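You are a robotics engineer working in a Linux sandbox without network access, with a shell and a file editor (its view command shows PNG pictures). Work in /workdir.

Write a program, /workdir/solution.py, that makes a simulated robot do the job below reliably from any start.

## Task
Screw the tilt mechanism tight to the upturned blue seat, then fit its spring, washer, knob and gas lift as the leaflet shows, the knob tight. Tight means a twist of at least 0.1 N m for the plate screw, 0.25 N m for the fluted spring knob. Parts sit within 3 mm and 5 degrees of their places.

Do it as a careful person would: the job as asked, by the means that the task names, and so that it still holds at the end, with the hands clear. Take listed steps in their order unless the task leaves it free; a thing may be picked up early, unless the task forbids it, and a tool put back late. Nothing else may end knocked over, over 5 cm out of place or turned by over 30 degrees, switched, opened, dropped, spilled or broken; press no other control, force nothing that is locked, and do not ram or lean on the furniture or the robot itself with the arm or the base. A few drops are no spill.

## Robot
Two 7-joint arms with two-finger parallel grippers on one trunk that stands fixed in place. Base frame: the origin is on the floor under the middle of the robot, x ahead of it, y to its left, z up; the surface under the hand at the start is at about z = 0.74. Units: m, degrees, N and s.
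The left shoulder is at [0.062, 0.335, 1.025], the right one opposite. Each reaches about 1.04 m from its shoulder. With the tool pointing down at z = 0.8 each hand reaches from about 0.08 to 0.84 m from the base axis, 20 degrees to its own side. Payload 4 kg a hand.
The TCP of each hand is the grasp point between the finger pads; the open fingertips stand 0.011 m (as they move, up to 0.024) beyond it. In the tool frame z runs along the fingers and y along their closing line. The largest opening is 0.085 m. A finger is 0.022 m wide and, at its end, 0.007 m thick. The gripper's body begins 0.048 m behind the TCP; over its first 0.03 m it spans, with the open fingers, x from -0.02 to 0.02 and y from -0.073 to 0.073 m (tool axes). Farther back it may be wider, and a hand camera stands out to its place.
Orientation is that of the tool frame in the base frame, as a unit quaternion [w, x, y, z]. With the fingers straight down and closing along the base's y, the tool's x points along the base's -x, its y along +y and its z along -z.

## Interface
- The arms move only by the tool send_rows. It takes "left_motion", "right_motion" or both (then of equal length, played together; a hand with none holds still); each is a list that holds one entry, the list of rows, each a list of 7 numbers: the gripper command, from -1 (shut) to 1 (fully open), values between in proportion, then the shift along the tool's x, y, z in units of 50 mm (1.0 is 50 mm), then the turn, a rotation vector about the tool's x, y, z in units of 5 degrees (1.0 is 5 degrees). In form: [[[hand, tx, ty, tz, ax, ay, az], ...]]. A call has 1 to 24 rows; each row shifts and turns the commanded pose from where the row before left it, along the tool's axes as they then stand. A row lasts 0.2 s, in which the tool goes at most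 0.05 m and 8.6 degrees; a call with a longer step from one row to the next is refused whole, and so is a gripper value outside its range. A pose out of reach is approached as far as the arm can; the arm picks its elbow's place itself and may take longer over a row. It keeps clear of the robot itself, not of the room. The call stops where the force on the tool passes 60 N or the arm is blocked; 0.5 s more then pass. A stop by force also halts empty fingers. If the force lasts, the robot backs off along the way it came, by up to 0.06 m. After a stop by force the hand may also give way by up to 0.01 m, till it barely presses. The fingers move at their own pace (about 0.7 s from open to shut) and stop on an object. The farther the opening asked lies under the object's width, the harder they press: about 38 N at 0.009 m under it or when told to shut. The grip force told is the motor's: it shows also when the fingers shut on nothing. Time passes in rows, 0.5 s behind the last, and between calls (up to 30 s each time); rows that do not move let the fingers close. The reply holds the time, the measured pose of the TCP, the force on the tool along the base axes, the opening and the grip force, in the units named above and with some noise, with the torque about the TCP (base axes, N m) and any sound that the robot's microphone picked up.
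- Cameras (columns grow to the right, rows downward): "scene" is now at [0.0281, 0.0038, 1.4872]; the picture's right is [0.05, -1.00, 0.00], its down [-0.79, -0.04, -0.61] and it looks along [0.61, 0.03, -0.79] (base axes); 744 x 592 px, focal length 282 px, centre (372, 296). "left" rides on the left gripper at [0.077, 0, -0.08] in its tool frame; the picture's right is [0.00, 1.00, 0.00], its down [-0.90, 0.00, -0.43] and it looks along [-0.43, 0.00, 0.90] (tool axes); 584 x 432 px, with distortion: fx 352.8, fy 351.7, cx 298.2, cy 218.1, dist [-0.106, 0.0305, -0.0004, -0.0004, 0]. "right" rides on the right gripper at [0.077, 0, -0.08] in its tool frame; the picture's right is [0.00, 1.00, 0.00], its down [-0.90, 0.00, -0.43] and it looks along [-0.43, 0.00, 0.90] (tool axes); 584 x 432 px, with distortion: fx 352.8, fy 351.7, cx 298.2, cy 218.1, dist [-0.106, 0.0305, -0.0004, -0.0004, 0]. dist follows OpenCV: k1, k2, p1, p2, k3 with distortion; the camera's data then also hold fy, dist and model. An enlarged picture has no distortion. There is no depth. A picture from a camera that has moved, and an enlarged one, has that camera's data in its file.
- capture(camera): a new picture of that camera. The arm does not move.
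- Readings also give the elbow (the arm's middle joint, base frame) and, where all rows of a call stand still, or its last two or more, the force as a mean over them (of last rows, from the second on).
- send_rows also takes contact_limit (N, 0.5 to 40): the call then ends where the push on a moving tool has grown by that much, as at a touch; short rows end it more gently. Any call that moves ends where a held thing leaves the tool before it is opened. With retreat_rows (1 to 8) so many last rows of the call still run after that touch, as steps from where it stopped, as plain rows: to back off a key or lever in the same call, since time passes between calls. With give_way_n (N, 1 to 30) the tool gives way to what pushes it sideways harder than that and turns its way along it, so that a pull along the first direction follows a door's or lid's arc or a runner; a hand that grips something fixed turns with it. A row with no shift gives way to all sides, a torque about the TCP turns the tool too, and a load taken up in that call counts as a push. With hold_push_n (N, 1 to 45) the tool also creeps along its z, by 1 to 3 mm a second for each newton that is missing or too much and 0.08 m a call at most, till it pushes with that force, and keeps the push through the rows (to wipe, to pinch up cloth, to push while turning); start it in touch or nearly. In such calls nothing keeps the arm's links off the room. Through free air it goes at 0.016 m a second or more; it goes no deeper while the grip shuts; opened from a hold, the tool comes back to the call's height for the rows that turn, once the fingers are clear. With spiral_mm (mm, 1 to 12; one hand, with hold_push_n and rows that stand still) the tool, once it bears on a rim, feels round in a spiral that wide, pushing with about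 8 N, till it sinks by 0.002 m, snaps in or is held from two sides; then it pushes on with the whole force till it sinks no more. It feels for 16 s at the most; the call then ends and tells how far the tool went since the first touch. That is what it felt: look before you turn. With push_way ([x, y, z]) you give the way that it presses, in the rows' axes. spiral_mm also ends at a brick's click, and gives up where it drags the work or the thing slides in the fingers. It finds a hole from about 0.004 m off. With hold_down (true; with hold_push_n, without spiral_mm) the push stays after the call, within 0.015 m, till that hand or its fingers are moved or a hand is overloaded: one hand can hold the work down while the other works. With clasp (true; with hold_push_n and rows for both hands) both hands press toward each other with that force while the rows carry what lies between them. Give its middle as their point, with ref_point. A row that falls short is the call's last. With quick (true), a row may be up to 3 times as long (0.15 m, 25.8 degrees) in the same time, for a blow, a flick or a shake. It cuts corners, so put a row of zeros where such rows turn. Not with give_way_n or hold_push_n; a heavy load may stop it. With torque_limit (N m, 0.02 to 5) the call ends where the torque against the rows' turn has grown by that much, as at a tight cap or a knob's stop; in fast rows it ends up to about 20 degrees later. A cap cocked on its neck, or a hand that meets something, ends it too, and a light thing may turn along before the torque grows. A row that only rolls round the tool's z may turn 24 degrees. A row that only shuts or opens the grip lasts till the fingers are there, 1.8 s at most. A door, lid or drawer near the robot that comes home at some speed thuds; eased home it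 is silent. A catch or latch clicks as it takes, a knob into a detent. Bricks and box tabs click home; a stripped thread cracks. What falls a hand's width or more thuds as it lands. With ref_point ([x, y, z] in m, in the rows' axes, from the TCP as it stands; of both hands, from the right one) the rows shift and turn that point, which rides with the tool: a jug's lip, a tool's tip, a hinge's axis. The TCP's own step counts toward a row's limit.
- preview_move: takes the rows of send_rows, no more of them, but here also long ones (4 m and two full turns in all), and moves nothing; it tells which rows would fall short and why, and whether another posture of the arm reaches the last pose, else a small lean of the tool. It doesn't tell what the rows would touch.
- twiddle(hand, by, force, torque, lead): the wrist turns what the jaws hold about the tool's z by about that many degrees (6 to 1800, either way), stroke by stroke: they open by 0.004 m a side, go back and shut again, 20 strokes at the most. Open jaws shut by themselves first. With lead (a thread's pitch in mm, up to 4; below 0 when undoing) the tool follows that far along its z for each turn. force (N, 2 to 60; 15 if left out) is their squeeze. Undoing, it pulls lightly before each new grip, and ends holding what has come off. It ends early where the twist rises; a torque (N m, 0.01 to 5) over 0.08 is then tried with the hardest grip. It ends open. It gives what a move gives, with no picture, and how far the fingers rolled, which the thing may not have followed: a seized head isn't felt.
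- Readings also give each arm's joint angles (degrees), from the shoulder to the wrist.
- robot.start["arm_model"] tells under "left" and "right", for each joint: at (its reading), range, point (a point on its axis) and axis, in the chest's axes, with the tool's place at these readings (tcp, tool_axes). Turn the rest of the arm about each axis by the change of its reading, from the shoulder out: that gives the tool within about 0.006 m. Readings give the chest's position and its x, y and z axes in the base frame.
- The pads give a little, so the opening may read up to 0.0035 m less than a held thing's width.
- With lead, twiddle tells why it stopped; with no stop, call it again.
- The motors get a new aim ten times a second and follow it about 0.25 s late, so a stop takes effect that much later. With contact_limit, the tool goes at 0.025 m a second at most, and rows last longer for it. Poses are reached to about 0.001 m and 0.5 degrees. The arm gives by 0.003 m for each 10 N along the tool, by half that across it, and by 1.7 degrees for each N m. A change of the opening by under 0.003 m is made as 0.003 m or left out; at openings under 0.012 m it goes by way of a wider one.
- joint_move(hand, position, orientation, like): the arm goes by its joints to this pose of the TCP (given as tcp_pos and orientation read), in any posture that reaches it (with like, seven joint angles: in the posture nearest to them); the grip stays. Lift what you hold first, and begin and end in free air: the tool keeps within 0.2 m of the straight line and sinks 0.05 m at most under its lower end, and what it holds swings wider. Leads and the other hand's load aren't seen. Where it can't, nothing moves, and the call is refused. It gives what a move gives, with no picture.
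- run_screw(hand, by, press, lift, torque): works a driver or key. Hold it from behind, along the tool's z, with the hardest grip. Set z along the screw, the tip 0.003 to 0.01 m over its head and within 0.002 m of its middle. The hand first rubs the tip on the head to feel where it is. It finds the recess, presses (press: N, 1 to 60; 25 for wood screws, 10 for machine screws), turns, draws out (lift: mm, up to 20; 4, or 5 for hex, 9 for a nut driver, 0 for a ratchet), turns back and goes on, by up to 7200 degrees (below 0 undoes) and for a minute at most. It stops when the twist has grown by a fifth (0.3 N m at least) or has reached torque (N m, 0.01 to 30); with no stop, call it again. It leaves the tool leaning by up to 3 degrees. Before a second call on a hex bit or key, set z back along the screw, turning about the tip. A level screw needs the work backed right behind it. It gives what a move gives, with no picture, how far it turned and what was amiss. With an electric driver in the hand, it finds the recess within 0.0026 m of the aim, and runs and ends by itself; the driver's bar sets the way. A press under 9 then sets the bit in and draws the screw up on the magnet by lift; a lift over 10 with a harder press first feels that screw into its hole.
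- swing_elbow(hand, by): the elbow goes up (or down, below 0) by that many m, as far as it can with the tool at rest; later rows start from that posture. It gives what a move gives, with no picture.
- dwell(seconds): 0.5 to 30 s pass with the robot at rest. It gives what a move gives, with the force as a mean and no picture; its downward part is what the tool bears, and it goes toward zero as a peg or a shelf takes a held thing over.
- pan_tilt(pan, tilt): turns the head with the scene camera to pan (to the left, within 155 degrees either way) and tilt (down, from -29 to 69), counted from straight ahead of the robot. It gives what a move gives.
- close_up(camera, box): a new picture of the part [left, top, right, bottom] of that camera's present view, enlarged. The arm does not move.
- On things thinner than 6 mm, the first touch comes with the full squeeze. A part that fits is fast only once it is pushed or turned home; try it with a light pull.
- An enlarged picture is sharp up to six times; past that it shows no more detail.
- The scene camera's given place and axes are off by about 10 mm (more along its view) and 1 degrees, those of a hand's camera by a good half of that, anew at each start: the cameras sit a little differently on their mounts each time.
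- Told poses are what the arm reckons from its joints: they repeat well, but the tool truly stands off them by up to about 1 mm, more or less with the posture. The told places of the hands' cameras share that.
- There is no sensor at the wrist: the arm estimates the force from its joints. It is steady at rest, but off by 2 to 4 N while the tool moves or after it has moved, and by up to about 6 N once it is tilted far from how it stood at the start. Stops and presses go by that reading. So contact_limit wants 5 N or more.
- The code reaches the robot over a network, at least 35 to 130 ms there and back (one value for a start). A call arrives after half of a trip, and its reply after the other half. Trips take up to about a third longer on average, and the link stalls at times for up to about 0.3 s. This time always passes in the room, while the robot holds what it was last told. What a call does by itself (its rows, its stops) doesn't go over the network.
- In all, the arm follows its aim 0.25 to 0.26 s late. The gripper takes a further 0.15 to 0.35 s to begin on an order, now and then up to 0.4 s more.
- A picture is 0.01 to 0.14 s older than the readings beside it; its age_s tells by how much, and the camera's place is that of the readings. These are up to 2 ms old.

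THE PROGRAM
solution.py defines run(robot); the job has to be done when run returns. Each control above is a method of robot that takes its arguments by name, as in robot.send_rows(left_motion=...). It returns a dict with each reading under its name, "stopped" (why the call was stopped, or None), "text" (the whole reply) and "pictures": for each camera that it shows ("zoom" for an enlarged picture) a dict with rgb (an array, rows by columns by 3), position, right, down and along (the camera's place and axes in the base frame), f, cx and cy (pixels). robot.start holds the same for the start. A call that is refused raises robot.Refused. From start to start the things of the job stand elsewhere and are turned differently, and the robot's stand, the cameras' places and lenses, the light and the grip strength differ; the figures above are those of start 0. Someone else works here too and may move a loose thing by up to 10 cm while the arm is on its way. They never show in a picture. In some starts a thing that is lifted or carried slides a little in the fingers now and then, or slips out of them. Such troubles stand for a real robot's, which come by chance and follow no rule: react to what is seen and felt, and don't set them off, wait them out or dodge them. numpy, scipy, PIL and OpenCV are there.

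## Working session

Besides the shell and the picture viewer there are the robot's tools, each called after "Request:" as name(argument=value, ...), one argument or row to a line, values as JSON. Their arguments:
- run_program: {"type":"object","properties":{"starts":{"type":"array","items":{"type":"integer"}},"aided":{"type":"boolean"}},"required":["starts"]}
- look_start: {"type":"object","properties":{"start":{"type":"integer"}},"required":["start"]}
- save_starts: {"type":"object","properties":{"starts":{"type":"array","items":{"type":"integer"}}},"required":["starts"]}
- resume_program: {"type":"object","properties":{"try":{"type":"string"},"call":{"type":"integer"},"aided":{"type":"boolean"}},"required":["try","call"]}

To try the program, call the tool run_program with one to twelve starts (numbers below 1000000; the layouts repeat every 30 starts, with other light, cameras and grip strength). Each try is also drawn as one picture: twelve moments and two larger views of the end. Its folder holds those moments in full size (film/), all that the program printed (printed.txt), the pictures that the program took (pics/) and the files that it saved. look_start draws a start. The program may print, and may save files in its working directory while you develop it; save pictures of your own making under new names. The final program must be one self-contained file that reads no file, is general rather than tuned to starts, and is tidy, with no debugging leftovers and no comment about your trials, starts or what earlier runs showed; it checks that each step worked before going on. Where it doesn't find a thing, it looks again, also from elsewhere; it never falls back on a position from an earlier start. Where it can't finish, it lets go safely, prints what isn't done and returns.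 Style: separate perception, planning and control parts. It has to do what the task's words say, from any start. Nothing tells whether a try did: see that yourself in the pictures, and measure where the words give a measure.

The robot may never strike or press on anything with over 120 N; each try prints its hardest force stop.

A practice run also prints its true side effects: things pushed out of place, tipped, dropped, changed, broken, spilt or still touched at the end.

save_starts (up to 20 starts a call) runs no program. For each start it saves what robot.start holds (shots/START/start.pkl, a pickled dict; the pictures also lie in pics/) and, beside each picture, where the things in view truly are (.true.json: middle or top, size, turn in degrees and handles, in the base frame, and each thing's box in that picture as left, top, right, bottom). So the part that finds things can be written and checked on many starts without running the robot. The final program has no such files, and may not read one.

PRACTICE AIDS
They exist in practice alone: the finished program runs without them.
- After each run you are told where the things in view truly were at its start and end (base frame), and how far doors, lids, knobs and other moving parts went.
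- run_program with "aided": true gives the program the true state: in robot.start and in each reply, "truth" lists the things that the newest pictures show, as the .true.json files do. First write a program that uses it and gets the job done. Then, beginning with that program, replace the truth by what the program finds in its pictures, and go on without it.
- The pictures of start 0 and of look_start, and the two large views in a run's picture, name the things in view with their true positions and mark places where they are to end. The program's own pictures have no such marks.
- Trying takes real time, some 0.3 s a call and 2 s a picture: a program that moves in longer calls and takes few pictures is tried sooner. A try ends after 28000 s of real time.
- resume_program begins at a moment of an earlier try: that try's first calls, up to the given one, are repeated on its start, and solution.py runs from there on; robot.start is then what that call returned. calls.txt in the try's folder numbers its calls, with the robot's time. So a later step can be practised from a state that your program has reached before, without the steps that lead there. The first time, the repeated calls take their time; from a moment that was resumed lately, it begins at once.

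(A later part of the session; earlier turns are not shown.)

```bash
cd /workdir; cat src/c1_kin.py src/c2_world.py src/c3_grips.py
```

```text
# ======================================================================================
# Planning
# ======================================================================================

JOINT_FREEDOM = np.array([1, 1, 0.15, 1, 1, 1, 1])


class Kinematics:
    """The joint model of one arm; every method works on a batch of postures (radians)."""

    def __init__(self, model, chest):
        self.points = chest(model["point"])
        self.axes = unit(np.array(model["axis"]) @ chest.R.T)
        self.home = np.radians(model["at"])
        self.low, self.high = np.radians(model["range"]).T
        self.tool = chest @ Pose(model["tcp"], spin(rotvec(np.array(model["tool_axes"]).T)))
        self.shoulder = self.points[1]
        self.hand_length = norm(self.tool.p - self.points[5])
        self.skew = np.cross(np.eye(3)[None], self.axes[:, None])

    def stretch(self, pose):
        """How far the wrist is from the shoulder with the tool at the pose."""
        return norm(pose.p - self.hand_length * pose.axis - self.shoulder)

    def forward(self, q):
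        """Tool positions, tool axes, Jacobians and joint positions."""
        R = np.tile(np.eye(3), (len(q), 1, 1))
        t = np.zeros((len(q), 3))
        joints, axes = [], []
        for point, axis, K, a in zip(self.points, self.axes, self.skew, (q - self.home).T):
            joints.append(R @ point + t)
            axes.append(R @ axis)
            a = a[:, None, None]
            R = R @ (np.eye(3) + np.sin(a) * K + (1 - np.cos(a)) * (K @ K))
            t = joints[-1] - R @ point
        p = R @ self.tool.p + t
        joints, axes = np.stack(joints, 1), np.stack(axes, 1)
        jacobian = np.concatenate([np.cross(axes, p[:, None] - joints), axes], 2)
        return p, R @ self.tool.R, jacobian.transpose(0, 2, 1), joints

    def step(self, q, p, R, damping=1e-4, freedom=1.0):
        """One least-motion step toward the poses; also the error that stood before it."""
        now_p, now_R, J, _ = self.forward(q)
        error = np.concatenate([p - now_p, rotvec(R @ now_R.transpose(0, 2, 1))], 1)
        Jt = (J * freedom).transpose(0, 2, 1)
        dq = (Jt @ np.linalg.solve(J @ Jt + damping * np.eye(6), error[..., None]))[..., 0]
        dq /= np.maximum(1.0, np.abs(dq).max(1) / 0.5)[:, None]
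        return q + dq, norm(error)

    def postures(self, pose, count=48):
        """Postures within the joints' ranges that put the tool at the pose."""
        rng = np.random.default_rng(0)
        q = rng.uniform(self.low, self.high, (count, 7))
        q[:, 0] *= 0.5
        q[:, 1] = rng.uniform(0.0, 1.1, count)
        q[:, 2] *= 0.45
        for _ in range(30):
            q, error = self.step(q, pose.p, pose.R[None], 1e-3)
            q = wrap(q, 2 * np.pi)
            q[:, 3] = np.clip(q[:, 3], self.low[3], self.high[3] + 0.1)
        return q[(error < 2e-3) & (self.margin(q) > 0)]

    def margin(self, q):
        """Degrees left to the nearest end of a joint's range, a straight elbow being one."""
        room = np.degrees(np.minimum(q - self.low, self.high - q))
        room[:, 3] = np.minimum(room[:, 3], (np.degrees(q[:, 3]) - 6) / 1.5)
        return room.min(1)

    def comfort(self, q):
        """The margin, lessened where the elbow hangs low or swings in toward the trunk."""
        elbow = self.forward(q)[3][:, 3] - self.shoulder
        inward = -elbow[:, 1] * np.sign(self.shoulder[1])
        trunk = np.hypot(np.maximum(0.335 - inward, 0), np.maximum(elbow[:, 0], 0))
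        return np.minimum.reduce([self.margin(q), (elbow[:, 2] - 0.08) * 150,
                                  (trunk - 0.17) * 200, (elbow[:, 0] + 0.2) * 150])

    def follow(self, q, poses):
        """Postures after straight moves through the poses, and the least comfort on the way."""
        least = self.comfort(q)
        for a, b in zip(poses, poses[1:]):
            distance, degrees = a.gap(b)
            count = int(max(distance / 0.03, degrees / 6)) + 1
            for share in np.arange(1, count + 1) / count:
                pose = a.toward(b, share)
                before = q
                for _ in range(3):
                    q, error = self.step(q, pose.p, pose.R[None], freedom=JOINT_FREEDOM)
                whirl = np.degrees(np.abs(q - before).max(1))
                least = np.minimum.reduce([least, self.comfort(q), 50 - whirl,
                                           np.where(error < 2e-3, 90, -90)])
        return q, least



class World:
    """The things that have been found, and what stands round them."""

    def __init__(self):
        self.things = []
        self.fixtures = block(250, 1400, -1200, 1200, 0, TABLE / MM)

    def add(self, kind, pose):
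        self.things.append(Thing(kind, pose))
        return self.things[-1]

    def surround(self, thing):
        self.fixtures = joined(self.fixtures, moved(SURROUNDINGS[thing.kind], thing.pose))

    def all(self, kind):
        return [thing for thing in self.things if thing.kind is kind]

    def obstacles(self, *ignored):
        return joined(self.fixtures, *(t.shape for t in self.things if t not in ignored))

    def screens(self):
        """What is known and might be mistaken for a small part."""
        parts = [moved(DECOYS, thing.pose) for thing in self.all(MECHANISM)]
        parts += [thing.shape for thing in self.things if thing.kind not in (SEAT, MECHANISM, PARTS_BOARD)]
        return grown(joined(*parts), 1.5 * MM)

    def shift_work(self, change):
        """Moves the seat and all that is fitted to it."""
        for thing in self.things:
            if thing.fitted:
                thing.pose = change @ thing.pose

    def ground(self, points):
        """The height of whatever a small thing would rest on."""
        firm = (SEAT, MECHANISM, PARTS_BOARD)
        return height_at(self.obstacles(*(t for t in self.things if t.kind not in firm)), points)

    def free_spots(self, thing, count=3):
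        """Level places round the parts board with nothing near them, the roomiest first."""
        board = self.all(PARTS_BOARD)[0].pose
        spots = board(grid(np.array([0.015, -0.07, 0]), 0.075, 0.15, 0.015).reshape(-1, 3))
        spots[:, 2] = self.ground(spots)
        rim = spots[:, None] + np.array(circle(thing.kind.radius + 0.02, 0, 12))
        spots = spots[np.ptp(self.ground(rim), axis=1) < MM]
        space = sum(np.minimum(distance(self.obstacles(thing), spots + height * UP), height)
                    for height in (0.03, 0.06, 0.1))
        chosen = []
        for spot in spots[np.argsort(0.05 * norm(spots - board.p) - space)]:
            if len(chosen) < count and all(norm(spot - other) > 0.05 for other in chosen):
                chosen.append(spot)
        return chosen


@functools.cache
def hand_cloud(opening):
    """Points on the hand in the tool frame, each with the gap that it should keep."""
    pads, links = finger_shapes(opening)
    parts = [(pads, 4, 0.0), (links, 8, 2.0), (HAND_BODY[1:2], 25, 10.0),
             (np.delete(HAND_BODY, 1, 0), 14, 6.0)]
    return np.vstack([np.insert(skin(shape, spacing * MM), 3, gap * MM, 1)
                      for shape, spacing, gap in parts])


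def laden_cloud(opening, kind=None, held=None):
    """The hand's points together with those of what it holds."""
    cloud = hand_cloud(round(opening, 3))
    return cloud if kind is None else np.vstack([cloud, np.insert(held(kind.skin), 3, 0, 1)])


def room(obstacles, cloud, pose):
    """The gap that a cloud has to spare at the pose, up to 30 mm."""
    points = pose(cloud[:, :3])
    extent = np.einsum("nij,nj->ni", np.abs(obstacles[:, 3:12].reshape(-1, 3, 3)),
                       obstacles[:, 12:15]) + 0.04
    near = ((obstacles[:, :3] + extent > points.min(0))
            & (obstacles[:, :3] - extent < points.max(0))).all(1)
    return min(float((distance(obstacles[near], points) - cloud[:, 3]).min()), 0.03)


def in_sight(camera, points):
    """Whether the points lie well within a hand camera's picture."""
    local = camera.inverse()(points)
    return (np.abs(local[:, :2]) < local[:, 2:] * [0.68, 0.5]).all()


def between(poses, spacing, degrees):
    """Poses along straight moves through the given ones, those included."""
    yield poses[0]
    for a, b in zip(poses, poses[1:]):
        count = int((np.array(a.gap(b)) / (spacing, degrees)).max()) + 1
        yield from (a.toward(b, (k + 1) / count) for k in range(count))


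def twist(a, b):
    """The turn about the vertical that brings the axes of a nearest to those of b."""
    change = b.R @ a.R.T
    return bearing([change[0, 0] + change[1, 1], change[1, 0] - change[0, 1]])


def sweep(points, a, b, degrees):
    """Poses along the points that go from a's axes to b's by that turn about the vertical."""
    lengths = np.r_[0, np.cumsum(norm(np.diff(points, axis=0)) + 1e-6)]
    corners = lengths / lengths[-1]
    shares = np.unique(np.r_[corners, np.linspace(0, 1, int(abs(degrees) / 40) + 2)].round(4))
    unturned = Pose(b.p, turn(UP, -degrees) @ b.R)
    return [Pose([np.interp(share, corners, coordinate) for coordinate in np.transpose(points)],
                 turn(UP, share * degrees) @ a.toward(unturned, share).R) for share in shares]


def routes(obstacles, cloud, start, goal):
    """Ways from start to goal that rise, cross as low as is clear and come down."""
    short = twist(start, goal)
    turns = [short] + [short - 360 * np.sign(short)] * int(abs(short) > 60)
    near = norm(start.p - goal.p) < 0.07 and abs(short) < 20
    heights = min(start.p[2], goal.p[2]) + np.arange(0, 0.45, 0.02)
    for degrees, clearance in itertools.product(turns, [0.004] if near else [0.022, 0.009]):
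        for z, back in itertools.product(heights, (None, 0.0, 0.035)):
            points = [level(pose.p, max(pose.p[2], z)) for pose in (start, goal)]
            if back is not None:
                x = min(start.p[0], goal.p[0]) - back
                points[1:1] = [np.array([x, *point[1:]]) for point in points]
            crossing = sweep(points, start, goal, degrees)
            if all(room(obstacles, cloud, pose) >= clearance for pose in between(crossing, 0.02, 8)):
                yield crossing + [goal]
                break


class Reach:
    """What one arm can do."""

    ENOUGH = 7.0

    def __init__(self, kinematics):
        self.kinematics = kinematics

    def strain(self, pose):
        """Nought where the arm reaches easily, 1 at the ends of its range."""
        stretch = self.kinematics.stretch(pose)
        return max((stretch - 0.62) / 0.1, (0.36 - stretch) / 0.1, 0.0)

    def follows(self, posture, poses):
        return self.kinematics.follow(posture, poses)[1][0] > self.ENOUGH

    def posture_for(self, poses, near=None):
        """A posture at the first pose from which the arm can go through them all, or None."""
        if max(self.strain(pose) for pose in poses) > 1:
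            return None
        postures = self.kinematics.postures(poses[0])
        postures = postures[self.kinematics.comfort(postures) > self.ENOUGH]
        if len(postures) == 0:
            return None
        comfort = self.kinematics.follow(postures, poses)[1]
        change = 0 if near is None else np.degrees(np.abs(postures - near).max(1))
        best = np.argmax(np.minimum(comfort, 25) - change / 40 - 100 * (comfort <= self.ENOUGH))
        return postures[best] if comfort[best] > self.ENOUGH else None

    def attains(self, pose, rise):
        """Whether the arm can come from high up to over the pose, and down to it."""
        return self.posture_for([self.transit(pose), pose.shifted(rise * UP), pose]) is not None

    def toward(self, point):
        return bearing(point - self.kinematics.shoulder)

    def transit(self, pose):
        """The same axes high over everything, where the arm may change its posture."""
        wrist = self.kinematics.shoulder + 0.42 * heading(self.toward(pose.p))
        return Pose(level(wrist + self.kinematics.hand_length * pose.axis, 1.11), pose.R)

    def glimpses(self, obstacles, cloud, mount, carried, points, tool):
        """Two tool poses near the given one from which the points are seen past what is carried."""
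        away = -unit(level(tool.R @ mount.p, 0))
        options = itertools.product((0, 0.015, 0.03, 0.045, 0.06, -0.02, -0.04, -0.06),
                                    (0, 0.015, 0.03, 0.05),
                                    ((20, -20), (12, -12), (35, 5), (-35, -5), (32, -32)))
        for back, up, sides in sorted(options, key=lambda o: abs(o[0]) + 1.2 * o[1]
                                      + MM * norm(np.subtract(o[2], (20, -20)))):
            poses = [tool.shifted(back * away + up * UP + side * MM * tool.R[:, 1]) for side in sides]
            if all(in_sight(pose @ mount, points) and self.strain(pose) < 1
                   and room(obstacles, cloud, pose) > 0.003
                   and not hidden(joined(obstacles, moved(carried, pose)), points, pose(mount.p)).any()
                   for pose in poses):
                return poses
        return []

    def stands(self, obstacles, screens, cloud, mount, point, size, least, offsets, pitches):
        """Tool poses from which the camera sees the point, at offsets (sideways, back) in m."""
        options = itertools.product(enumerate(pitches), (0, 30, -30, 60, -60, 100, -100, 180),
                                    (0.0, 0.03, 0.06, 0.1))
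        for (_, pitch), yaw, more in sorted(
                options, key=lambda o: o[0][0] * 0.6 + abs(o[1]) / 50 + o[2] / 0.035):
            yaw += self.toward(point) + 180 * (pitches[0] < 0)
            axes = tool_axes(yaw, pitch)
            middle = Pose(point - axes @ mount(UP * (least + more)), axes)
            poses = [middle.shifted(side * axes[:, 1] + back * heading(yaw)) for side, back in offsets]
            eyes = [(pose @ mount).p for pose in poses]
            if (max(self.strain(pose) for pose in poses) < 1
                    and all(room(obstacles, cloud, pose) > 0.012 for pose in between(poses, 0.03, 9))
                    and not any(hidden(screens, point[None] + size * unit(eye - point), eye)[0]
                                for eye in eyes)
                    and self.posture_for(poses) is not None):
                return poses
        raise Failure("there is no place to look from")


# ---- Grips, and how to take a round thing from one pose to another ----

class Grip:
    """A way to hold a thing: the tool's pose in its frame, and the point that the pads pinch."""

    def __init__(self, pivot, axes, inset, width, aside=0.0, play=10.0, cost=0.0):
        self.pivot, self.cost = np.array(pivot, float) * MM, cost
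        self.width, self.opening = width * MM, min((width + play) * MM, WIDEST)
        pinch = np.array([aside * MM, 0, pad_rear(self.width) + PAD_LENGTH - inset * MM])
        self.tool = Pose(self.pivot - axes @ pinch, axes)


MECHANISM_GRIPS = [Grip([0, -15, 13], tool_axes(-90, pitch), 4.5, 58, play=18, cost=pitch / 60)
                   for pitch in (12, 19, 26)]
DRIVER_GRIP = Grip([0, 0, 132], tool_axes(0, 45), 16, 42, play=28)
LIFT_GRIP = Grip([0, 0, 131], tool_axes(0, 45), 12, 49, play=30)


@functools.cache
def fitting_grips(kind):
    """Grips that leave the foot free to go into a hole or over the stud."""
    pitches = [0] + [sign * pitch for pitch in (15, 27, 35, 41, 47, 53) for sign in (1, -1)]
    if kind is SCREW:
        return [Grip([0, 0, 21.6], tool_axes(0, pitch), 3.0, 11, aside, play, cost + 0.1 * bool(aside))
                for pitch in pitches for aside in (0, 7.5, -7.5) for play, cost in ((10, 0), (5, 0.5))]
    height, inset = {SPRING: (31, 10), WASHER: (3.5, 2.6), KNOB: (30, 11)}[kind]
    return [Grip([0, 0, height], tool_axes(0, pitch), inset, kind.width / MM, aside, 14, abs(aside) / 20)
            for pitch in pitches for aside in ((0, 7, -7) if kind is WASHER else (0,))]


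@functools.cache
def loose_grips(kind):
    """Grips that serve to lay a thing down somewhere else."""
    pitches = [sign * pitch for pitch in (45, 60, 75, 90, 110, 135, 160) for sign in (1, -1)]
    if kind is not SCREW:
        return [Grip(kind.middle / MM + (kind is KNOB) * 8 * UP, tool_axes(0, pitch),
                     2.6 if kind is WASHER else 8, kind.width / MM, 0, 14) for pitch in pitches]
    sideways = [Grip([0, 0, height], turn(X, skew) @ tool_axes(0, pitch), inset, width, aside, play,
                     cost + abs(skew) / 15)
                for height, inset, width in ((21.6, 3.2, 11), (10, 2.2, 6)) for pitch in pitches
                for aside in (0, 7.5, -7.5) for play, cost in ((10, 0), (5, 0.5))
                for skew in ((0, 20, -20) if abs(pitch) in (75, 90) else (0,))]
    lengthwise = [Grip([0, 0, 12], turn(X, roll) @ tool_axes(yaw + skew, 0), 3.4, 24.5, aside, 7,
                       1.5 + abs(skew) / 15 + abs(aside) / 10)
                  for roll in (81, 100, 62) for yaw in (0, 180) for skew in (0, 16, -16)
                  for aside in (0, 6, -6, 8.5, -8.5)]
    return lengthwise + [grip for grip in sideways if room(
        kind.shape, laden_cloud(grip.opening), grip.tool) > MM and (grip.width > 0.01 or room(
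            kind.shape, laden_cloud(grip.width + 3 * MM), grip.tool) > 0)]


def turned_round(pose, step=15):
    """A round thing's pose at all turns about its axis, starting with its y level."""
    side = np.cross(UP, pose.axis) if 3 < pose.tilt < 177 else np.cross(pose.axis, X)
    side = unit(side)
    axes = np.column_stack([np.cross(side, pose.axis), side, pose.axis])
    return [Pose(pose.p, axes @ turn(UP, a)) for a in range(0, 360, step)]


def alike(thing):
    """The poses that a round thing may be taken to have; some are the same either way up."""
    poses = [thing.pose]
    if thing.kind in (SPRING, WASHER):
        poses.append(thing.pose.turned(turn(thing.pose.R[:, 0], 180), thing.middle))
    return poses


def hand_poses(reach, obstacles, grip, poses, count):
    """The best few (cost, tool pose) for a grip on a thing at any of the poses."""
    axes = np.array([pose.R for pose in poses]) @ grip.tool.R
    leans, rolls = np.degrees([np.arccos(np.clip(-axes[:, 2, 2], -1, 1)),
                               np.arcsin(np.clip(np.abs(axes[:, 2, 1]), 0, 1))])
    options = []
    for k in np.flatnonzero((leans < 63) & (rolls < 35)):
        tool = poses[k] @ grip.tool
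        strain = reach.strain(tool)
        if strain < 1:
            options.append((grip.cost / 2 + (leans[k] / 45) ** 2 + (rolls[k] / 15) ** 2 + strain ** 2,
                            tool))
    cloud, found = laden_cloud(grip.opening), []
    for cost, tool in sorted(options, key=lambda option: option[0]):
        spare = room(obstacles, cloud, tool.shifted(1.2 * MM * UP))
        if spare > 0 and all(room(obstacles, cloud, tool.shifted(z * UP)) > 0 for z in (0.012, 0.035)):
            found.append((cost + 1.5 / (1 + spare / MM), tool))
            if len(found) == count:
                break
    return found


Transfer = collections.namedtuple("Transfer", "cost side thing grip take leave")


def plan_transfer(reaches, world, things, grips, goals, rise, limit=np.inf):
    """The cheapest way to take one of the things to one of the goals, or None.

    rise is how far over the goal the thing has to arrive. Grips that have failed cost more.
    """
    leaves, options = {}, []
    for (side, reach), thing in itertools.product(reaches.items(), things):
        obstacles = world.obstacles(thing)
        poses = [pose for start in alike(thing) for pose in turned_round(start)]
        for grip in grips:
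            takes = hand_poses(reach, obstacles, grip, poses, 4)
            if takes and (side, grip) not in leaves:
                leaves[side, grip] = hand_poses(reach, obstacles, grip, goals, 6)
            doubt = 0.4 * len(thing.failed) + 1.5 * thing.failed.count(grip)
            options += [Transfer(doubt + first + second + abs(twist(take, leave)) / 300,
                                 side, thing, grip, take, leave)
                        for first, take in takes for second, leave in leaves[side, grip]]
    attains = functools.cache(lambda side, pose, rise: reaches[side].attains(pose, rise))
    for option in sorted(options, key=lambda option: option.cost):
        if (option.cost < limit and attains(option.side, option.take, 0.035)
                and attains(option.side, option.leave, rise)):
            return option
    return None


def resting_poses(reach, world, thing):
    """Poses at free spots from which a thing is easily taken up again."""
    kind, poses = thing.kind, []
    tilt = 90 if kind is not SCREW else np.clip(thing.pose.tilt - 55, 81, None)
    for spot in world.free_spots(thing):
        if kind is not SCREW and thing.pose.tilt < 120:
            poses += turned_round(Pose(spot))
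            continue
        for yaw in (0, 35, -35):
            pose = leaning(kind, spot, turn(UP, reach.toward(spot) + 180 + yaw) @ turn(Y, tilt) @ UP)
            poses += turned_round(pose.shifted((spot[2] + MM - pose(kind.skin)[:, 2].min()) * UP))
    return poses


def plan_fitting(reaches, world, things, goal, rise):
    """The next move toward having one of the things at the goal, and whether it ends there.

    A thing that cannot go there directly is first laid down where it can be taken better.
    """
    kind = things[0].kind
    direct = plan_transfer(reaches, world, things, fitting_grips(kind), turned_round(goal), rise)
    if direct and direct.cost < 4.5 + direct.thing.moves:
        return direct, True
    plans = [plan_transfer(reaches, world, [thing], loose_grips(kind) + fitting_grips(kind),
                           resting_poses(reaches["right"], world, thing), 0.012)
             for thing in things if thing.moves <= min(other.moves for other in things) + 1]
    if any(plans):
        return min(filter(None, plans), key=lambda plan: plan.cost + plan.thing.moves), False
    if direct:
        return direct, True
    raise Failure(f"no way was found to take the {kind.name}")


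def plan_turn(reach, obstacles, grip, pose, rise, turns=None):
    """The easiest tool pose for a grip on an upright thing that may face any way."""
    for _, tool in hand_poses(reach, obstacles, grip, turns or turned_round(pose), 8):
        if reach.attains(tool, rise):
            return tool
    raise Failure("the place is out of reach")


def plan_stroke(reaches, obstacles, knob):
    """The arm, the grip and the tool poses of a long clockwise stroke round the knob's axis."""
    for pitch, span in ((0, 150), (-12, 120), (-20, 120), (12, 90), (-28, 90), (20, 60), (-36, 60)):
        grip = Grip([0, 0, 30], tool_axes(0, pitch), 11, 53, play=15)
        strokes = [(side, [Pose(knob, turn(UP, first - a)) @ grip.tool for a in range(0, span + 1, 30)])
                   for side in reaches for first in range(0, 360, 20)]
        strokes.sort(key=lambda stroke: max(map(reaches[stroke[0]].strain, stroke[1])))
        for side, poses in strokes:
            if (max(map(reaches[side].strain, poses)) < 0.9
                    and all(room(obstacles, laden_cloud(grip.opening), pose) > 0 for pose in poses)
                    and reaches[side].posture_for([poses[0].shifted(0.04 * UP), *poses]) is not None):
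                return side, grip, poses
    raise Failure("the knob is out of reach")
```

```bash
cd /workdir; cat src/b3_models.py src/b4_find.py
```

```text
# ---- The kinds of things. Each has its frame's origin at its foot and z pointing up. ----

class Kind:
    """What is known of a kind of thing: its shape, its edges and its colours.

    details(eye) gives edges beyond those of the solids, all of which count unless edged says
    which; marks lists (points, feature, weight) for a rough search by colour. A round thing may
    lean at any of the tilts, and lies on a flat at one of the rests; mask names a feature that
    gives its silhouette.
    """

    def __init__(self, name, shape, spacing, marks=(), details=None, edged=None, width=0.0,
                 tilts=(0,), rests=(0,), mask=None):
        self.name, self.shape, self.spacing, self.width = name, shape, spacing * MM, width * MM
        self.tilts, self.rests, self.mask = tilts, rests, mask
        self.marks = [(np.array(points) * MM, feature, weight) for points, feature, weight in marks]
        self.details, self.edged = details, shape if edged is None else edged
        self.skin = skin(shape, 2 * self.spacing)
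        low, high = self.skin.min(0), self.skin.max(0)
        self.length, self.middle = high[2], level([0, 0], (low[2] + high[2]) / 2)
        self.radius = norm(self.skin - self.middle).max()

    def outline(self, eye):
        """The edges that are seen from an eye placed in the thing's own frame."""
        parts = [solid_edges(solid, eye, self.spacing) for solid in self.edged]
        parts += [self.details(eye)] if self.details else []
        outline = np.vstack(parts)
        return outline[~hidden(self.shape, outline[:, :3], eye)]


def circle(radius, z, count=8):
    return [radius * heading(a) + z * UP for a in np.arange(count) * 360 / count]


def lattice(xs, ys, zs):
    return list(itertools.product(xs, ys, zs))


def face_rings(*rings, count=16):
    """Details that are circles about the axis, given as (radius, height) in mm."""
    return lambda eye: np.vstack([ring(z * MM * UP, radius * MM, count) for radius, z in rings])


PLATE_THICKNESS, KNOB_PITCH = 0.003, 0.00125
HOLES = np.array([[50, 87.5, 0], [72, -87.5, 0], [-50, 87.5, 0], [-72, -87.5, 0]]) * MM
PLATE_HALF = np.array([[61.5, 101.7], [63.5, 72.5], [39.5, 42.2], [39.5, -32.5],
                       [84.6, -72.2], [84.6, -101.7]]) * MM
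RACK_HOLES = np.array(lattice([-75], (-66, -22, 22, 66), [9])) * MM
SOCKET_TOP, STUD_TOP = np.array([0, 35, 56]) * MM, np.array([0, -52.5, 98]) * MM


def hole_edges(eye, centre=np.zeros(3), count=10):
    """What is seen of a hole in the plate: all of its top and the far half of its foot."""
    return np.vstack([ring(centre + 2.7 * MM * UP, 0.004, 2 * count),
                      ring(centre + 0.3 * MM * UP, 0.004, count, 0, bearing(eye - centre) + 100, 160)])


def all_hole_edges(eye, count=10):
    return np.vstack([hole_edges(eye, hole, count) for hole in HOLES])


def stud_edges(eye):
    return np.vstack([flanks(STUD_TOP, 0.004, 0.048, STUD_TOP[2] - 0.002, eye, 10),
                      ring(STUD_TOP, 0.003, 8, 0, bearing(eye - STUD_TOP) + 100, 160)])


def plate_edges(eye, count=10):
    parts = [all_hole_edges(eye, count)]
    corners = np.vstack([PLATE_HALF, PLATE_HALF[::-1] * [-1, 1]])
    for a, b in zip(corners, np.roll(corners, -1, 0)):
        facing = np.dot([a[1] - b[1], b[0] - a[0]], eye[:2] - a) > 0
        z = 0 if facing else PLATE_THICKNESS
        parts.append(line(level(a, z), level(b, z), int(norm(b - a) / 0.006) + 1))
    return np.vstack(parts)


def mechanism_edges(eye):
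    return np.vstack([plate_edges(eye, 4), stud_edges(eye),
                      ring(SOCKET_TOP, 0.0195, 12), ring(SOCKET_TOP, 0.0165, 12)])


def corner_edges(eye, hole):
    """A hole and the plate's edges near it."""
    plate = plate_edges(eye, 0)
    return np.vstack([hole_edges(eye, hole), plate[norm(plate[:, :3] - hole) < 0.026]])


def socket_edges(eye):
    return np.vstack([ring(SOCKET_TOP, 0.0195, 24), ring(SOCKET_TOP, 0.0165, 24),
                      flanks(SOCKET_TOP, 0.0195, 0.034, 0.054, eye, 6)])


def head_edges(eye):
    """The bright top of an upright screw, seen steeply."""
    return ring(0.0228 * UP, 0.0054, 32, -1)


def bore_edges(centre=np.zeros(3), count=16):
    return ring(centre - 0.65 * MM * UP, 0.0034, count, 1)


def insert_edges(eye):
    return np.vstack([part for hole in HOLES for part in (ring(hole, 0.0068, 16), bore_edges(hole))])


def bit_edges(eye):
    return flanks(np.zeros(3), 0.9 * MM, 0.3 * MM, 6.5 * MM, eye, 8, 2.9 * MM)


def rack_edges(eye):
    return np.vstack([ring(hole, 3.15 * MM, 6, 1) for hole in RACK_HOLES])


NOTHING = joined()

SEAT = Kind(
    "seat", block(-174, 174, -192, 192, -55, -0.3, 100), 20,
    [(lattice((-120, 0, 120), (-140, -50, 50, 140), [0]), "grey", 1.0),
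     (lattice([-172], (-100, -50, 0, 50), [-25]), "blue", 0.3),
     (lattice((-200, 200), (-90, 0, 90), [-30]) + lattice((-90, 0, 90), (-215, 215), [-30]),
      "grey", -0.6)],
    insert_edges, NOTHING)
MECHANISM = Kind(
    "tilt mechanism",
    joined(block(-63, 63, 70, 101.5, 0, 2.7), block(-39, 39, -72, 72, 0, 2.7),
           block(-84, 84, -101.5, -70, 0, 2.7), block(-26, 26, -71, 67, 0, 28, 5),
           drum(19.3, 20, 55.8, 0, 35), drum(11.4, 20, 36, 0, -52.5),
           drum(3.8, 20, 97.8, 0, -52.5), block(26, 125, 32, 42, 10, 34),
           block(118, 166, 21, 53, 18, 38)), 6,
    [(lattice((-50, 0, 50), [88], [3]) + lattice((-70, -30, 30, 70), [-85], [3])
      + lattice((-25, 25), (-40, 0, 40), [15]) + [[142, 37, 32]], "black", 1.0),
     (lattice((-65, 65), (-15, 15), [0]) + lattice((-40, 40), (-113, 113), [0])
      + [[-100, -85, 0], [100, -85, 0], [-80, 88, 0], [80, 88, 0]], "black", -1.0)],
    mechanism_edges, NOTHING, width=58)
DECOYS = joined(MECHANISM.shape[[4, 5, 6]], *(drum(4, 0, 3, *hole[:2] / MM) for hole in HOLES))
PARTS_BOARD = Kind(
    "parts board",
    joined(block(-100, 100, -100, 100, -9, -0.5), block(-89.5, -60.5, -88, 88, -5, 8.7, 2),
           drum(10.5, -5, 8, -10, 60), drum(9, -5, 9, -10, -60), drum(3, -5, 18, -10, -60)), 10,
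    [(lattice((-88, -45, 25, 88), (-88, -30, 30, 88), [0]), "brown", 1.0),
     (lattice((-115, 115), (-60, 0, 60), [-9]) + lattice((-60, 0, 60), (-115, 115), [-9]),
      "brown", -1.0)],
    rack_edges, block(-100, 100, -100, 100, -9, -0.5))
DRIVER = Kind(
    "electric driver",
    joined(drum(0.5, 0, 8), drum(3, 7, 23), drum(3.2, 22, 95), drum(14, 97, 120),
           block(-17, 17, -21, 21, 112, 221, 5), block(-27, 17, -4, 4, 97, 107)), 5,
    [(lattice((-20, 20), (-12, 12), (130, 165, 205)), "blue", 1.0),
     (lattice([-26], [0], (99, 105)), "red", 0.7), (lattice([0], (-32, 32), (95, 110)), "red", -0.3),
     (lattice([-35], (-40, -10, 20), (15, 50)), "brown", 0.6),
     (lattice([-35], [70], (15, 40)), "brown", -0.3)],
    bit_edges, width=43)
GAS_LIFT = Kind(
    "gas lift", joined(drum(13.2, 0, 110), drum(24.5, 107.5, 245)), 6,
    [(circle(12, 115, 4) + circle(12, 175, 4) + circle(12, 235, 4), "black", 1.0),
     (circle(55, 130) + circle(55, 210) + circle(20, 290, 4) + circle(20, 45, 4), "black", -1.0)],
    width=50)
SCREW = Kind(
    "screw", joined(drum(2.1, 0, 3), drum(2.85, 1, 21), drum(5.45, 20, 22.9), drum(3.6, 21, 24)), 1.3,
    [(circle(3, 12, 4), "metal", 1.0), (circle(19, 12), "metal", -0.6)],
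    width=11, tilts=(0, 17, 35, 52, 67, 82, 97, 112, 180), rests=(81.3, 180), mask="metal")
SPRING = Kind(
    "spring", joined(drum(14.6, 0, 41.5), drum(17, 2.3, 39.2)), 4,
    [(circle(12, 21), "metal", 0.8), (circle(9, 21), "white", -0.5),
     (circle(36, 21), "metal", -0.8), (circle(36, 21), "white", 0.3)],
    face_rings((12, 0), (12, 41.5)), width=35, tilts=(0, 18, 36, 54, 72, 90), rests=(0, 90))
WASHER = Kind(
    "washer", drum(20.1, 0, 6.5), 3.5,
    [(circle(13, 6), "white", 1.0), (circle(27, 6), "white", -1.0)],
    face_rings((4.3, 0), (4.3, 6.5), count=12), width=40, tilts=(0, 14, 28, 45, 65))
KNOB = Kind(
    "knob", joined(drum(18.5, 0, 20), drum(25.8, 14.5, 44.3)), 4,
    [(circle(14, 28) + [[0, 0, 28]], "black", 1.0), (circle(42, 28), "black", -1.0)],
    face_rings((11.2, 44.4)), width=54, tilts=(0, 18, 54, 72, 90, 108, 162, 180), rests=(0, 180))

# What stands round the things that are looked for, each in that thing's frame.
SURROUNDINGS = {
    SEAT: joined(block(210, 420, -220, 220, -55, 215), block(240, 500, -600, 600, -55, 70)),
    MECHANISM: block(-95, 235, -115, 115, -9, -0.5),
    GAS_LIFT: drum(26, 0, 40),
    DRIVER: joined(block(-37, 37, -140, 54, -6, 64), drum(18, 64, 192, 0, -86))}


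class Thing:
    """One thing of a kind, where it was last seen."""

    def __init__(self, kind, pose):
        self.kind, self.pose = kind, pose
        self.sure = self.fitted = False
        self.failed, self.moves = [], 0

    @property
    def shape(self):
        return moved(self.kind.shape, self.pose)

    @property
    def middle(self):
        return self.pose(self.kind.middle)


# ---- Finding things: by colour first, then by their edges ----

def colour_score(views, kind, places, rotation):
    """How well the pictures' colours suit the thing with its origin at each of the places."""
    total = 0
    for points, feature, weight in kind.marks:
        spots = places[..., None, :] + points @ rotation.T
        value = seen = 0
        for view in views:
            uv = view.project(spots)
            inside = view.inside(uv)
            value = value + (sample(view.feature(feature, places.mean((0, 1))), uv) * inside).sum(-1)
            seen = seen + inside.sum(-1)
        total = total + weight * value / np.maximum(seen, 0.7 * len(points) * (weight > 0) + 1e-6)
    return total


def likely_poses(views, kind, places, rotations, count=1, apart=3):
    """The best places of a grid by colour, each with its best rotation and its score."""
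    scores = np.array([colour_score(views, kind, places, rotation) for rotation in rotations])
    best = scores.max(0)
    peaks = np.argwhere(best >= ndimage.maximum_filter(best, 2 * apart + 1))
    chosen = []
    for i, j in sorted(peaks.tolist(), key=lambda cell: -best[tuple(cell)]):
        if len(chosen) < count and all(max(abs(i - a), abs(j - b)) > apart for a, b in chosen):
            chosen.append((i, j))
    return [(Pose(places[i, j], rotations[scores[:, i, j].argmax()]), float(best[i, j]))
            for i, j in chosen]


def try_poses(views, outline, poses, offsets, cell):
    """Each pose at the one of the offsets where its outline meets most edges, best first."""
    totals = np.zeros((len(poses), len(offsets)))
    normals = np.array([heading(22.5 * k)[:2] for k in range(8)])
    for view in views:
        outlines = [placed(outline(pose.inverse()(view.eye)), pose) for pose in poses]
        anchor = view.middle_of(outlines[0][:, :3])
        pitch = view.pixels(cell, anchor)
        shifts = np.round((view.project(anchor + offsets) - view.project(anchor)) / pitch).astype(int)
        traces = [trace(view, lines) for lines in outlines]
        cells = [np.round(uv.clip(-view.size, 2 * view.size) / pitch).astype(int) for uv, _, _ in traces]
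        low = np.vstack(cells).min(0) + shifts.min(0)
        size = np.vstack(cells).max(0) + shifts.max(0) + 1 - low
        uv = (np.stack(np.indices(size), -1) + low) * pitch
        steps = [np.tanh(view.contrast(uv, normal, False, 0.45 * pitch) / 0.15) for normal in normals]
        merit = np.array([steps[k] - 0.5 * steps[k - 4] for k in range(8)])
        windows = np.lib.stride_tricks.sliding_window_view(merit, np.ptp(shifts, axis=0) + 1, (1, 2))
        for total, at, (_, normal, _) in zip(totals, cells, traces):
            ways = np.round(np.degrees(np.arctan2(normal[:, 1], normal[:, 0])) / 22.5).astype(int)
            scores = windows[(ways % 8, *(at + shifts.min(0) - low).T)].sum(0)
            total += scores[tuple((shifts - shifts.min(0)).T)] / np.sqrt(len(at))
    order = np.argsort(-totals.max(1))
    return [poses[k].shifted(offsets[totals[k].argmax()]) for k in order]


def box_offsets(half, pitch):
    ticks = [np.arange(-round(h / pitch), round(h / pitch) + 1) * pitch for h in half]
    return np.array(list(itertools.product(*ticks)))


def fit_pose(views, outline, pose, spread, reaches, pivot=None):
    """Refines a pose within a spread (mm and degrees, about the pivot's axes) and reaches (mm)."""
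    pivot = pivot or pose
    inner = pivot.inverse() @ pose
    local = {view: placed(outline(pose.inverse()(view.eye)), inner) for view in views}
    spread = np.maximum(spread, 1e-3) * np.repeat([MM, np.radians(1)], 3)
    x, _ = fit_outline(views, lambda x, view: placed(local[view], pivot.nudged(x)),
                       np.zeros(6), spread, np.array(reaches) * MM, 0.15)
    return pivot.nudged(x) @ inner


def evidence(views, outline, pose, blur):
    """How much better the edges run along the outline than across it: mean and weighted sum."""
    merits = []
    for view in views:
        lines = placed(outline(pose.inverse()(view.eye)), pose)
        uv, normal, _ = trace(view, lines)
        width = view.pixels(blur, view.middle_of(lines[:, :3]))
        along, square = (np.tanh(view.contrast(uv, way, False, width) / 0.12)
                         for way in (normal, normal[:, ::-1] * [1, -1]))
        merits.append((along - 0.5 * square)[view.inside(uv)])
    merits = np.concatenate(merits)
    return merits.sum() / max(len(merits), 20), merits.sum() / np.sqrt(max(len(merits), 20))


def leaning(kind, middle, axis):
    """The pose of a round thing from its middle and its axis."""
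    rotation = swing(UP, axis)
    return Pose(middle - rotation @ kind.middle, rotation)


def axes_at(tilts, step):
    """Directions at the given tilts from upright, about step degrees apart."""
    counts = [max(round(360 * np.sin(np.radians(tilt)) / step), 1) for tilt in tilts]
    return [turn(UP, 360 * k / count) @ turn(Y, tilt) @ UP
            for tilt, count in zip(tilts, counts) for k in range(count)]


def above(kind, height):
    """The outline of a thing that stands in a holder of that height."""
    def outline(eye):
        whole = kind.outline(eye)
        return whole[whole[:, 2] > height]
    return outline


def find_level(views, kind, guess, half, yaw, outline=None, by_colour=True):
    """The pose of a thing that stands level near the guess, and its evidence."""
    outline, pose, cell = outline or kind.outline, guess, 2 * MM
    if by_colour and kind is not SEAT:
        rotations = [turn(UP, a) @ guess.R for a in np.linspace(-yaw, yaw, 2 * (yaw // 5) + 1)]
        pose = likely_poses(views, kind, grid(guess.p, half, half, 2 * cell), rotations)[0][0]
        half, yaw = 0.024, min(yaw, 8)
    step = np.degrees(1.5 * cell / norm(kind.skin[:, :2]).max())
    angles = np.linspace(-yaw, yaw, 2 * round(yaw / step) + 1)
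    poses = [pose.turned(turn(UP, a), pose.p) for a in angles]
    pose = try_poses(views, outline, poses, box_offsets([half, half, 0], cell), cell)[0]
    for reaches in ([4, 2.5], [1.5, 1]):
        pose = fit_pose(views, outline, pose, [5, 5, 1, 0, 0, min(yaw, 3)], reaches)
    pose = Pose(level(pose.p, guess.p[2]), turn(UP, pose.yaw))
    return pose, evidence(views, outline, pose, 1.0 * MM)[0]


def find_flat(views, guess, outline, finer=None):
    """The exact pose of the seat or the plate from close views, and its evidence."""
    pose = guess
    for half in (0.012, 0.003):
        poses = [pose.turned(turn(UP, a), pose.p) for a in np.linspace(-350, 350, 13) * half]
        pose = try_poses(views, outline, poses, box_offsets([half, half, 0], MM), MM)[0]
    for model, reaches in ((outline, [2, 1, 0.6]), (finer or outline, [0.6, 0.45, 0.35])):
        pose = fit_pose(views, model, pose, [3, 3, 0, 0, 0, 1], reaches)
    return (Pose(level(pose.p, guess.p[2]), turn(UP, pose.yaw)),
            evidence(views, outline, pose, 0.25 * MM)[0])


def find_near(views, outline, pose, half, cell):
    """The pose, shifted by up to half (mm along the base's axes) onto the edges, and its evidence."""
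    if not views:
        return pose, 0.0
    pose = try_poses(views, outline, [pose], box_offsets(np.array(half) * MM, cell * MM), cell * MM)[0]
    pose = fit_pose(views, outline, pose, np.r_[np.minimum(half, 1.5), 0, 0, 0],
                    cell * np.array([1.6, 1, 0.6]), Pose(pose.p))
    return pose, evidence(views, outline, pose, 0.3 * cell * MM)[0]


def find_hole(views, mechanism, hole):
    """The plate's pose near one of its holes; the height comes from the weave of the seat."""
    points = grid(mechanism(hole), 0.045, 0.045, 0.7 * MM).reshape(-1, 3)
    points = points[distance(moved(MECHANISM.shape, mechanism), points) > 0.008]
    for view in views:
        points = points[view.shows(points)]
    rises = np.arange(-30, 31) * 0.1 * MM
    if len(views) == 2 and len(points) > 300:
        a, b = (sample(view.texture(view.pixels(0.3 * MM, points.mean(0))),
                       view.project(points + rises[:, None, None] * UP)) for view in views)
        match = (a * b).sum(1) / (norm(a) * norm(b) + 1e-9)
        mechanism = mechanism.shifted(rises[match.argmax()] * UP * (match.max() > 0.25))
    return find_near(views, lambda eye: corner_edges(eye, hole), mechanism, [8, 8, 0], 0.8)


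def find_stud(views, mechanism):
    return find_near(views, stud_edges, mechanism, [8, 8, 1.6], 0.8)


def find_socket(views, mechanism):
    return find_near(views, socket_edges, mechanism, [8, 8, 1.6], 0.8)


def settle(views, masks, kind, pose, spread, outline=None, pivot=None):
    """Fits a round thing, first to its silhouette: the pose, its evidence and how much is seen."""
    outline, step = outline or kind.outline, kind.spacing / MM
    for pictures, reaches in ((masks, [1.2, 0.7]), (masks, [0.45]), (views, [0.5, 0.4, 0.27])):
        pose = fit_pose(pictures, outline, pose, spread, step * np.array(reaches),
                        Pose(pose(kind.middle if pivot is None else pivot)))
    fine = evidence(views, outline, pose, 0.12 * kind.spacing)
    coarse = evidence(masks, outline, pose, 0.27 * kind.spacing)
    return pose, (fine[0] + coarse[0]) / 2, (fine[1] + coarse[1]) / 2


def at_tilt(kind, pose, tilt):
    """The pose of a round thing with the same middle and heading at another tilt."""
    return leaning(kind, pose(kind.middle), turn(UP, bearing(pose.axis)) @ turn(Y, tilt) @ UP)


def sunk(kind, pose, ground):
    """How far the thing reaches under the ground, its outermost millimetres not counted."""
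    points = pose(kind.skin)
    under = np.min([ground(points + offset) for offset in circle(1.5 * MM, 0, 4)], 0)
    return (under - points[:, 2]).max()


def distinct(poses, count, degrees):
    chosen = []
    for pose in poses:
        if len(chosen) < count and all(angle(pose.axis, other.axis) > degrees for other in chosen):
            chosen.append(pose)
    return chosen


def find_round(views, kind, middle, half, ground, holes=()):
    """The best pose of a round thing with its middle near a point, and its evidence.

    Poses that rest plainly on the ground, or in one of the rack's holes, count for more than
    free ones, and those that reach under the ground for less.
    """
    masks = [view.of_feature(kind.mask, middle) for view in views] if kind.mask else views
    poses = [leaning(kind, middle, axis) for axis in axes_at(kind.tilts, 15)]
    cell, play = min(0.8 * kind.spacing, 2 * MM), 2 * kind.spacing / MM
    poses = try_poses(masks, kind.outline, poses, box_offsets(half, cell), cell)
    free = [settle(views, masks, kind, pose, [play] * 3 + [8] * 3) for pose in distinct(poses, 6, 14)]
    free.sort(key=lambda result: -result[2])
    results = [(pose, merit, amount * (1 - 0.3 * ramp(sunk(kind, pose, ground), 2 * MM, 8 * MM)))
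               for pose, merit, amount in free]
    for rest in kind.rests:
        for pose in [pose for pose, _, _ in free if abs(pose.tilt - rest) < 25][:2]:
            pose = at_tilt(kind, pose, rest)
            pose = pose.shifted((np.median(ground(pose(kind.skin))) - pose(kind.skin)[:, 2].min()) * UP)
            pose, merit, amount = settle(views, masks, kind, pose, [play, play, 0.4, 0, 0, 8])
            results.append((pose, merit, amount * (1.08 if sunk(kind, pose, ground) < 2 * MM else 0.9)))
    for hole in holes:
        if norm((hole - middle)[:2]) < 0.015:
            head = above(kind, 0.009)
            pose = try_poses(masks, head, [Pose(hole - 0.009 * UP)], box_offsets([3 * MM, 3 * MM, 0], cell), cell)[0]
            pose, merit, amount = settle(views, masks, kind, pose, [1.5, 1.5, 0.4, 2, 2, 0], head, 0.021 * UP)
            results.append((pose, merit, 1.05 * amount))
    return max(results, key=lambda result: result[2])[:2]


def find_held(view, kind, pose, pivot):
    """The pose of a held thing that may have slid or swung; its y is the jaws' closing line."""
    cell = min(0.8 * kind.spacing, 1.5 * MM)
    step = np.degrees(2 * cell / kind.length)
    poses = [pose.turned(turn(pose.R[:, 1], a * step) @ turn(pose.R[:, 0], b * step), pose(pivot))
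             for a in range(-5, 6) for b in (range(-2, 3) if kind is SCREW else [0])]
    offsets = box_offsets([4 * cell, 0, 4 * cell], cell) @ pose.R.T
    others = distinct(try_poses([view], kind.outline, poses, offsets, cell), 4, 0.9 * step)
    results = []
    for fitted, doubt in [(pose, 0.0)] + [(other, 0.08) for other in others]:
        for reaches in ([1.5, 1.0], [0.6, 0.4]):
            fitted = fit_pose([view], kind.outline, fitted, [0.7, 0.3, 0.7, 1, 1.5, 0],
                              cell / MM * np.array(reaches), fitted @ Pose(pivot))
        results.append((fitted, evidence([view], kind.outline, fitted, 0.2 * cell)[0] - doubt))
    return max(results, key=lambda result: result[1])
```

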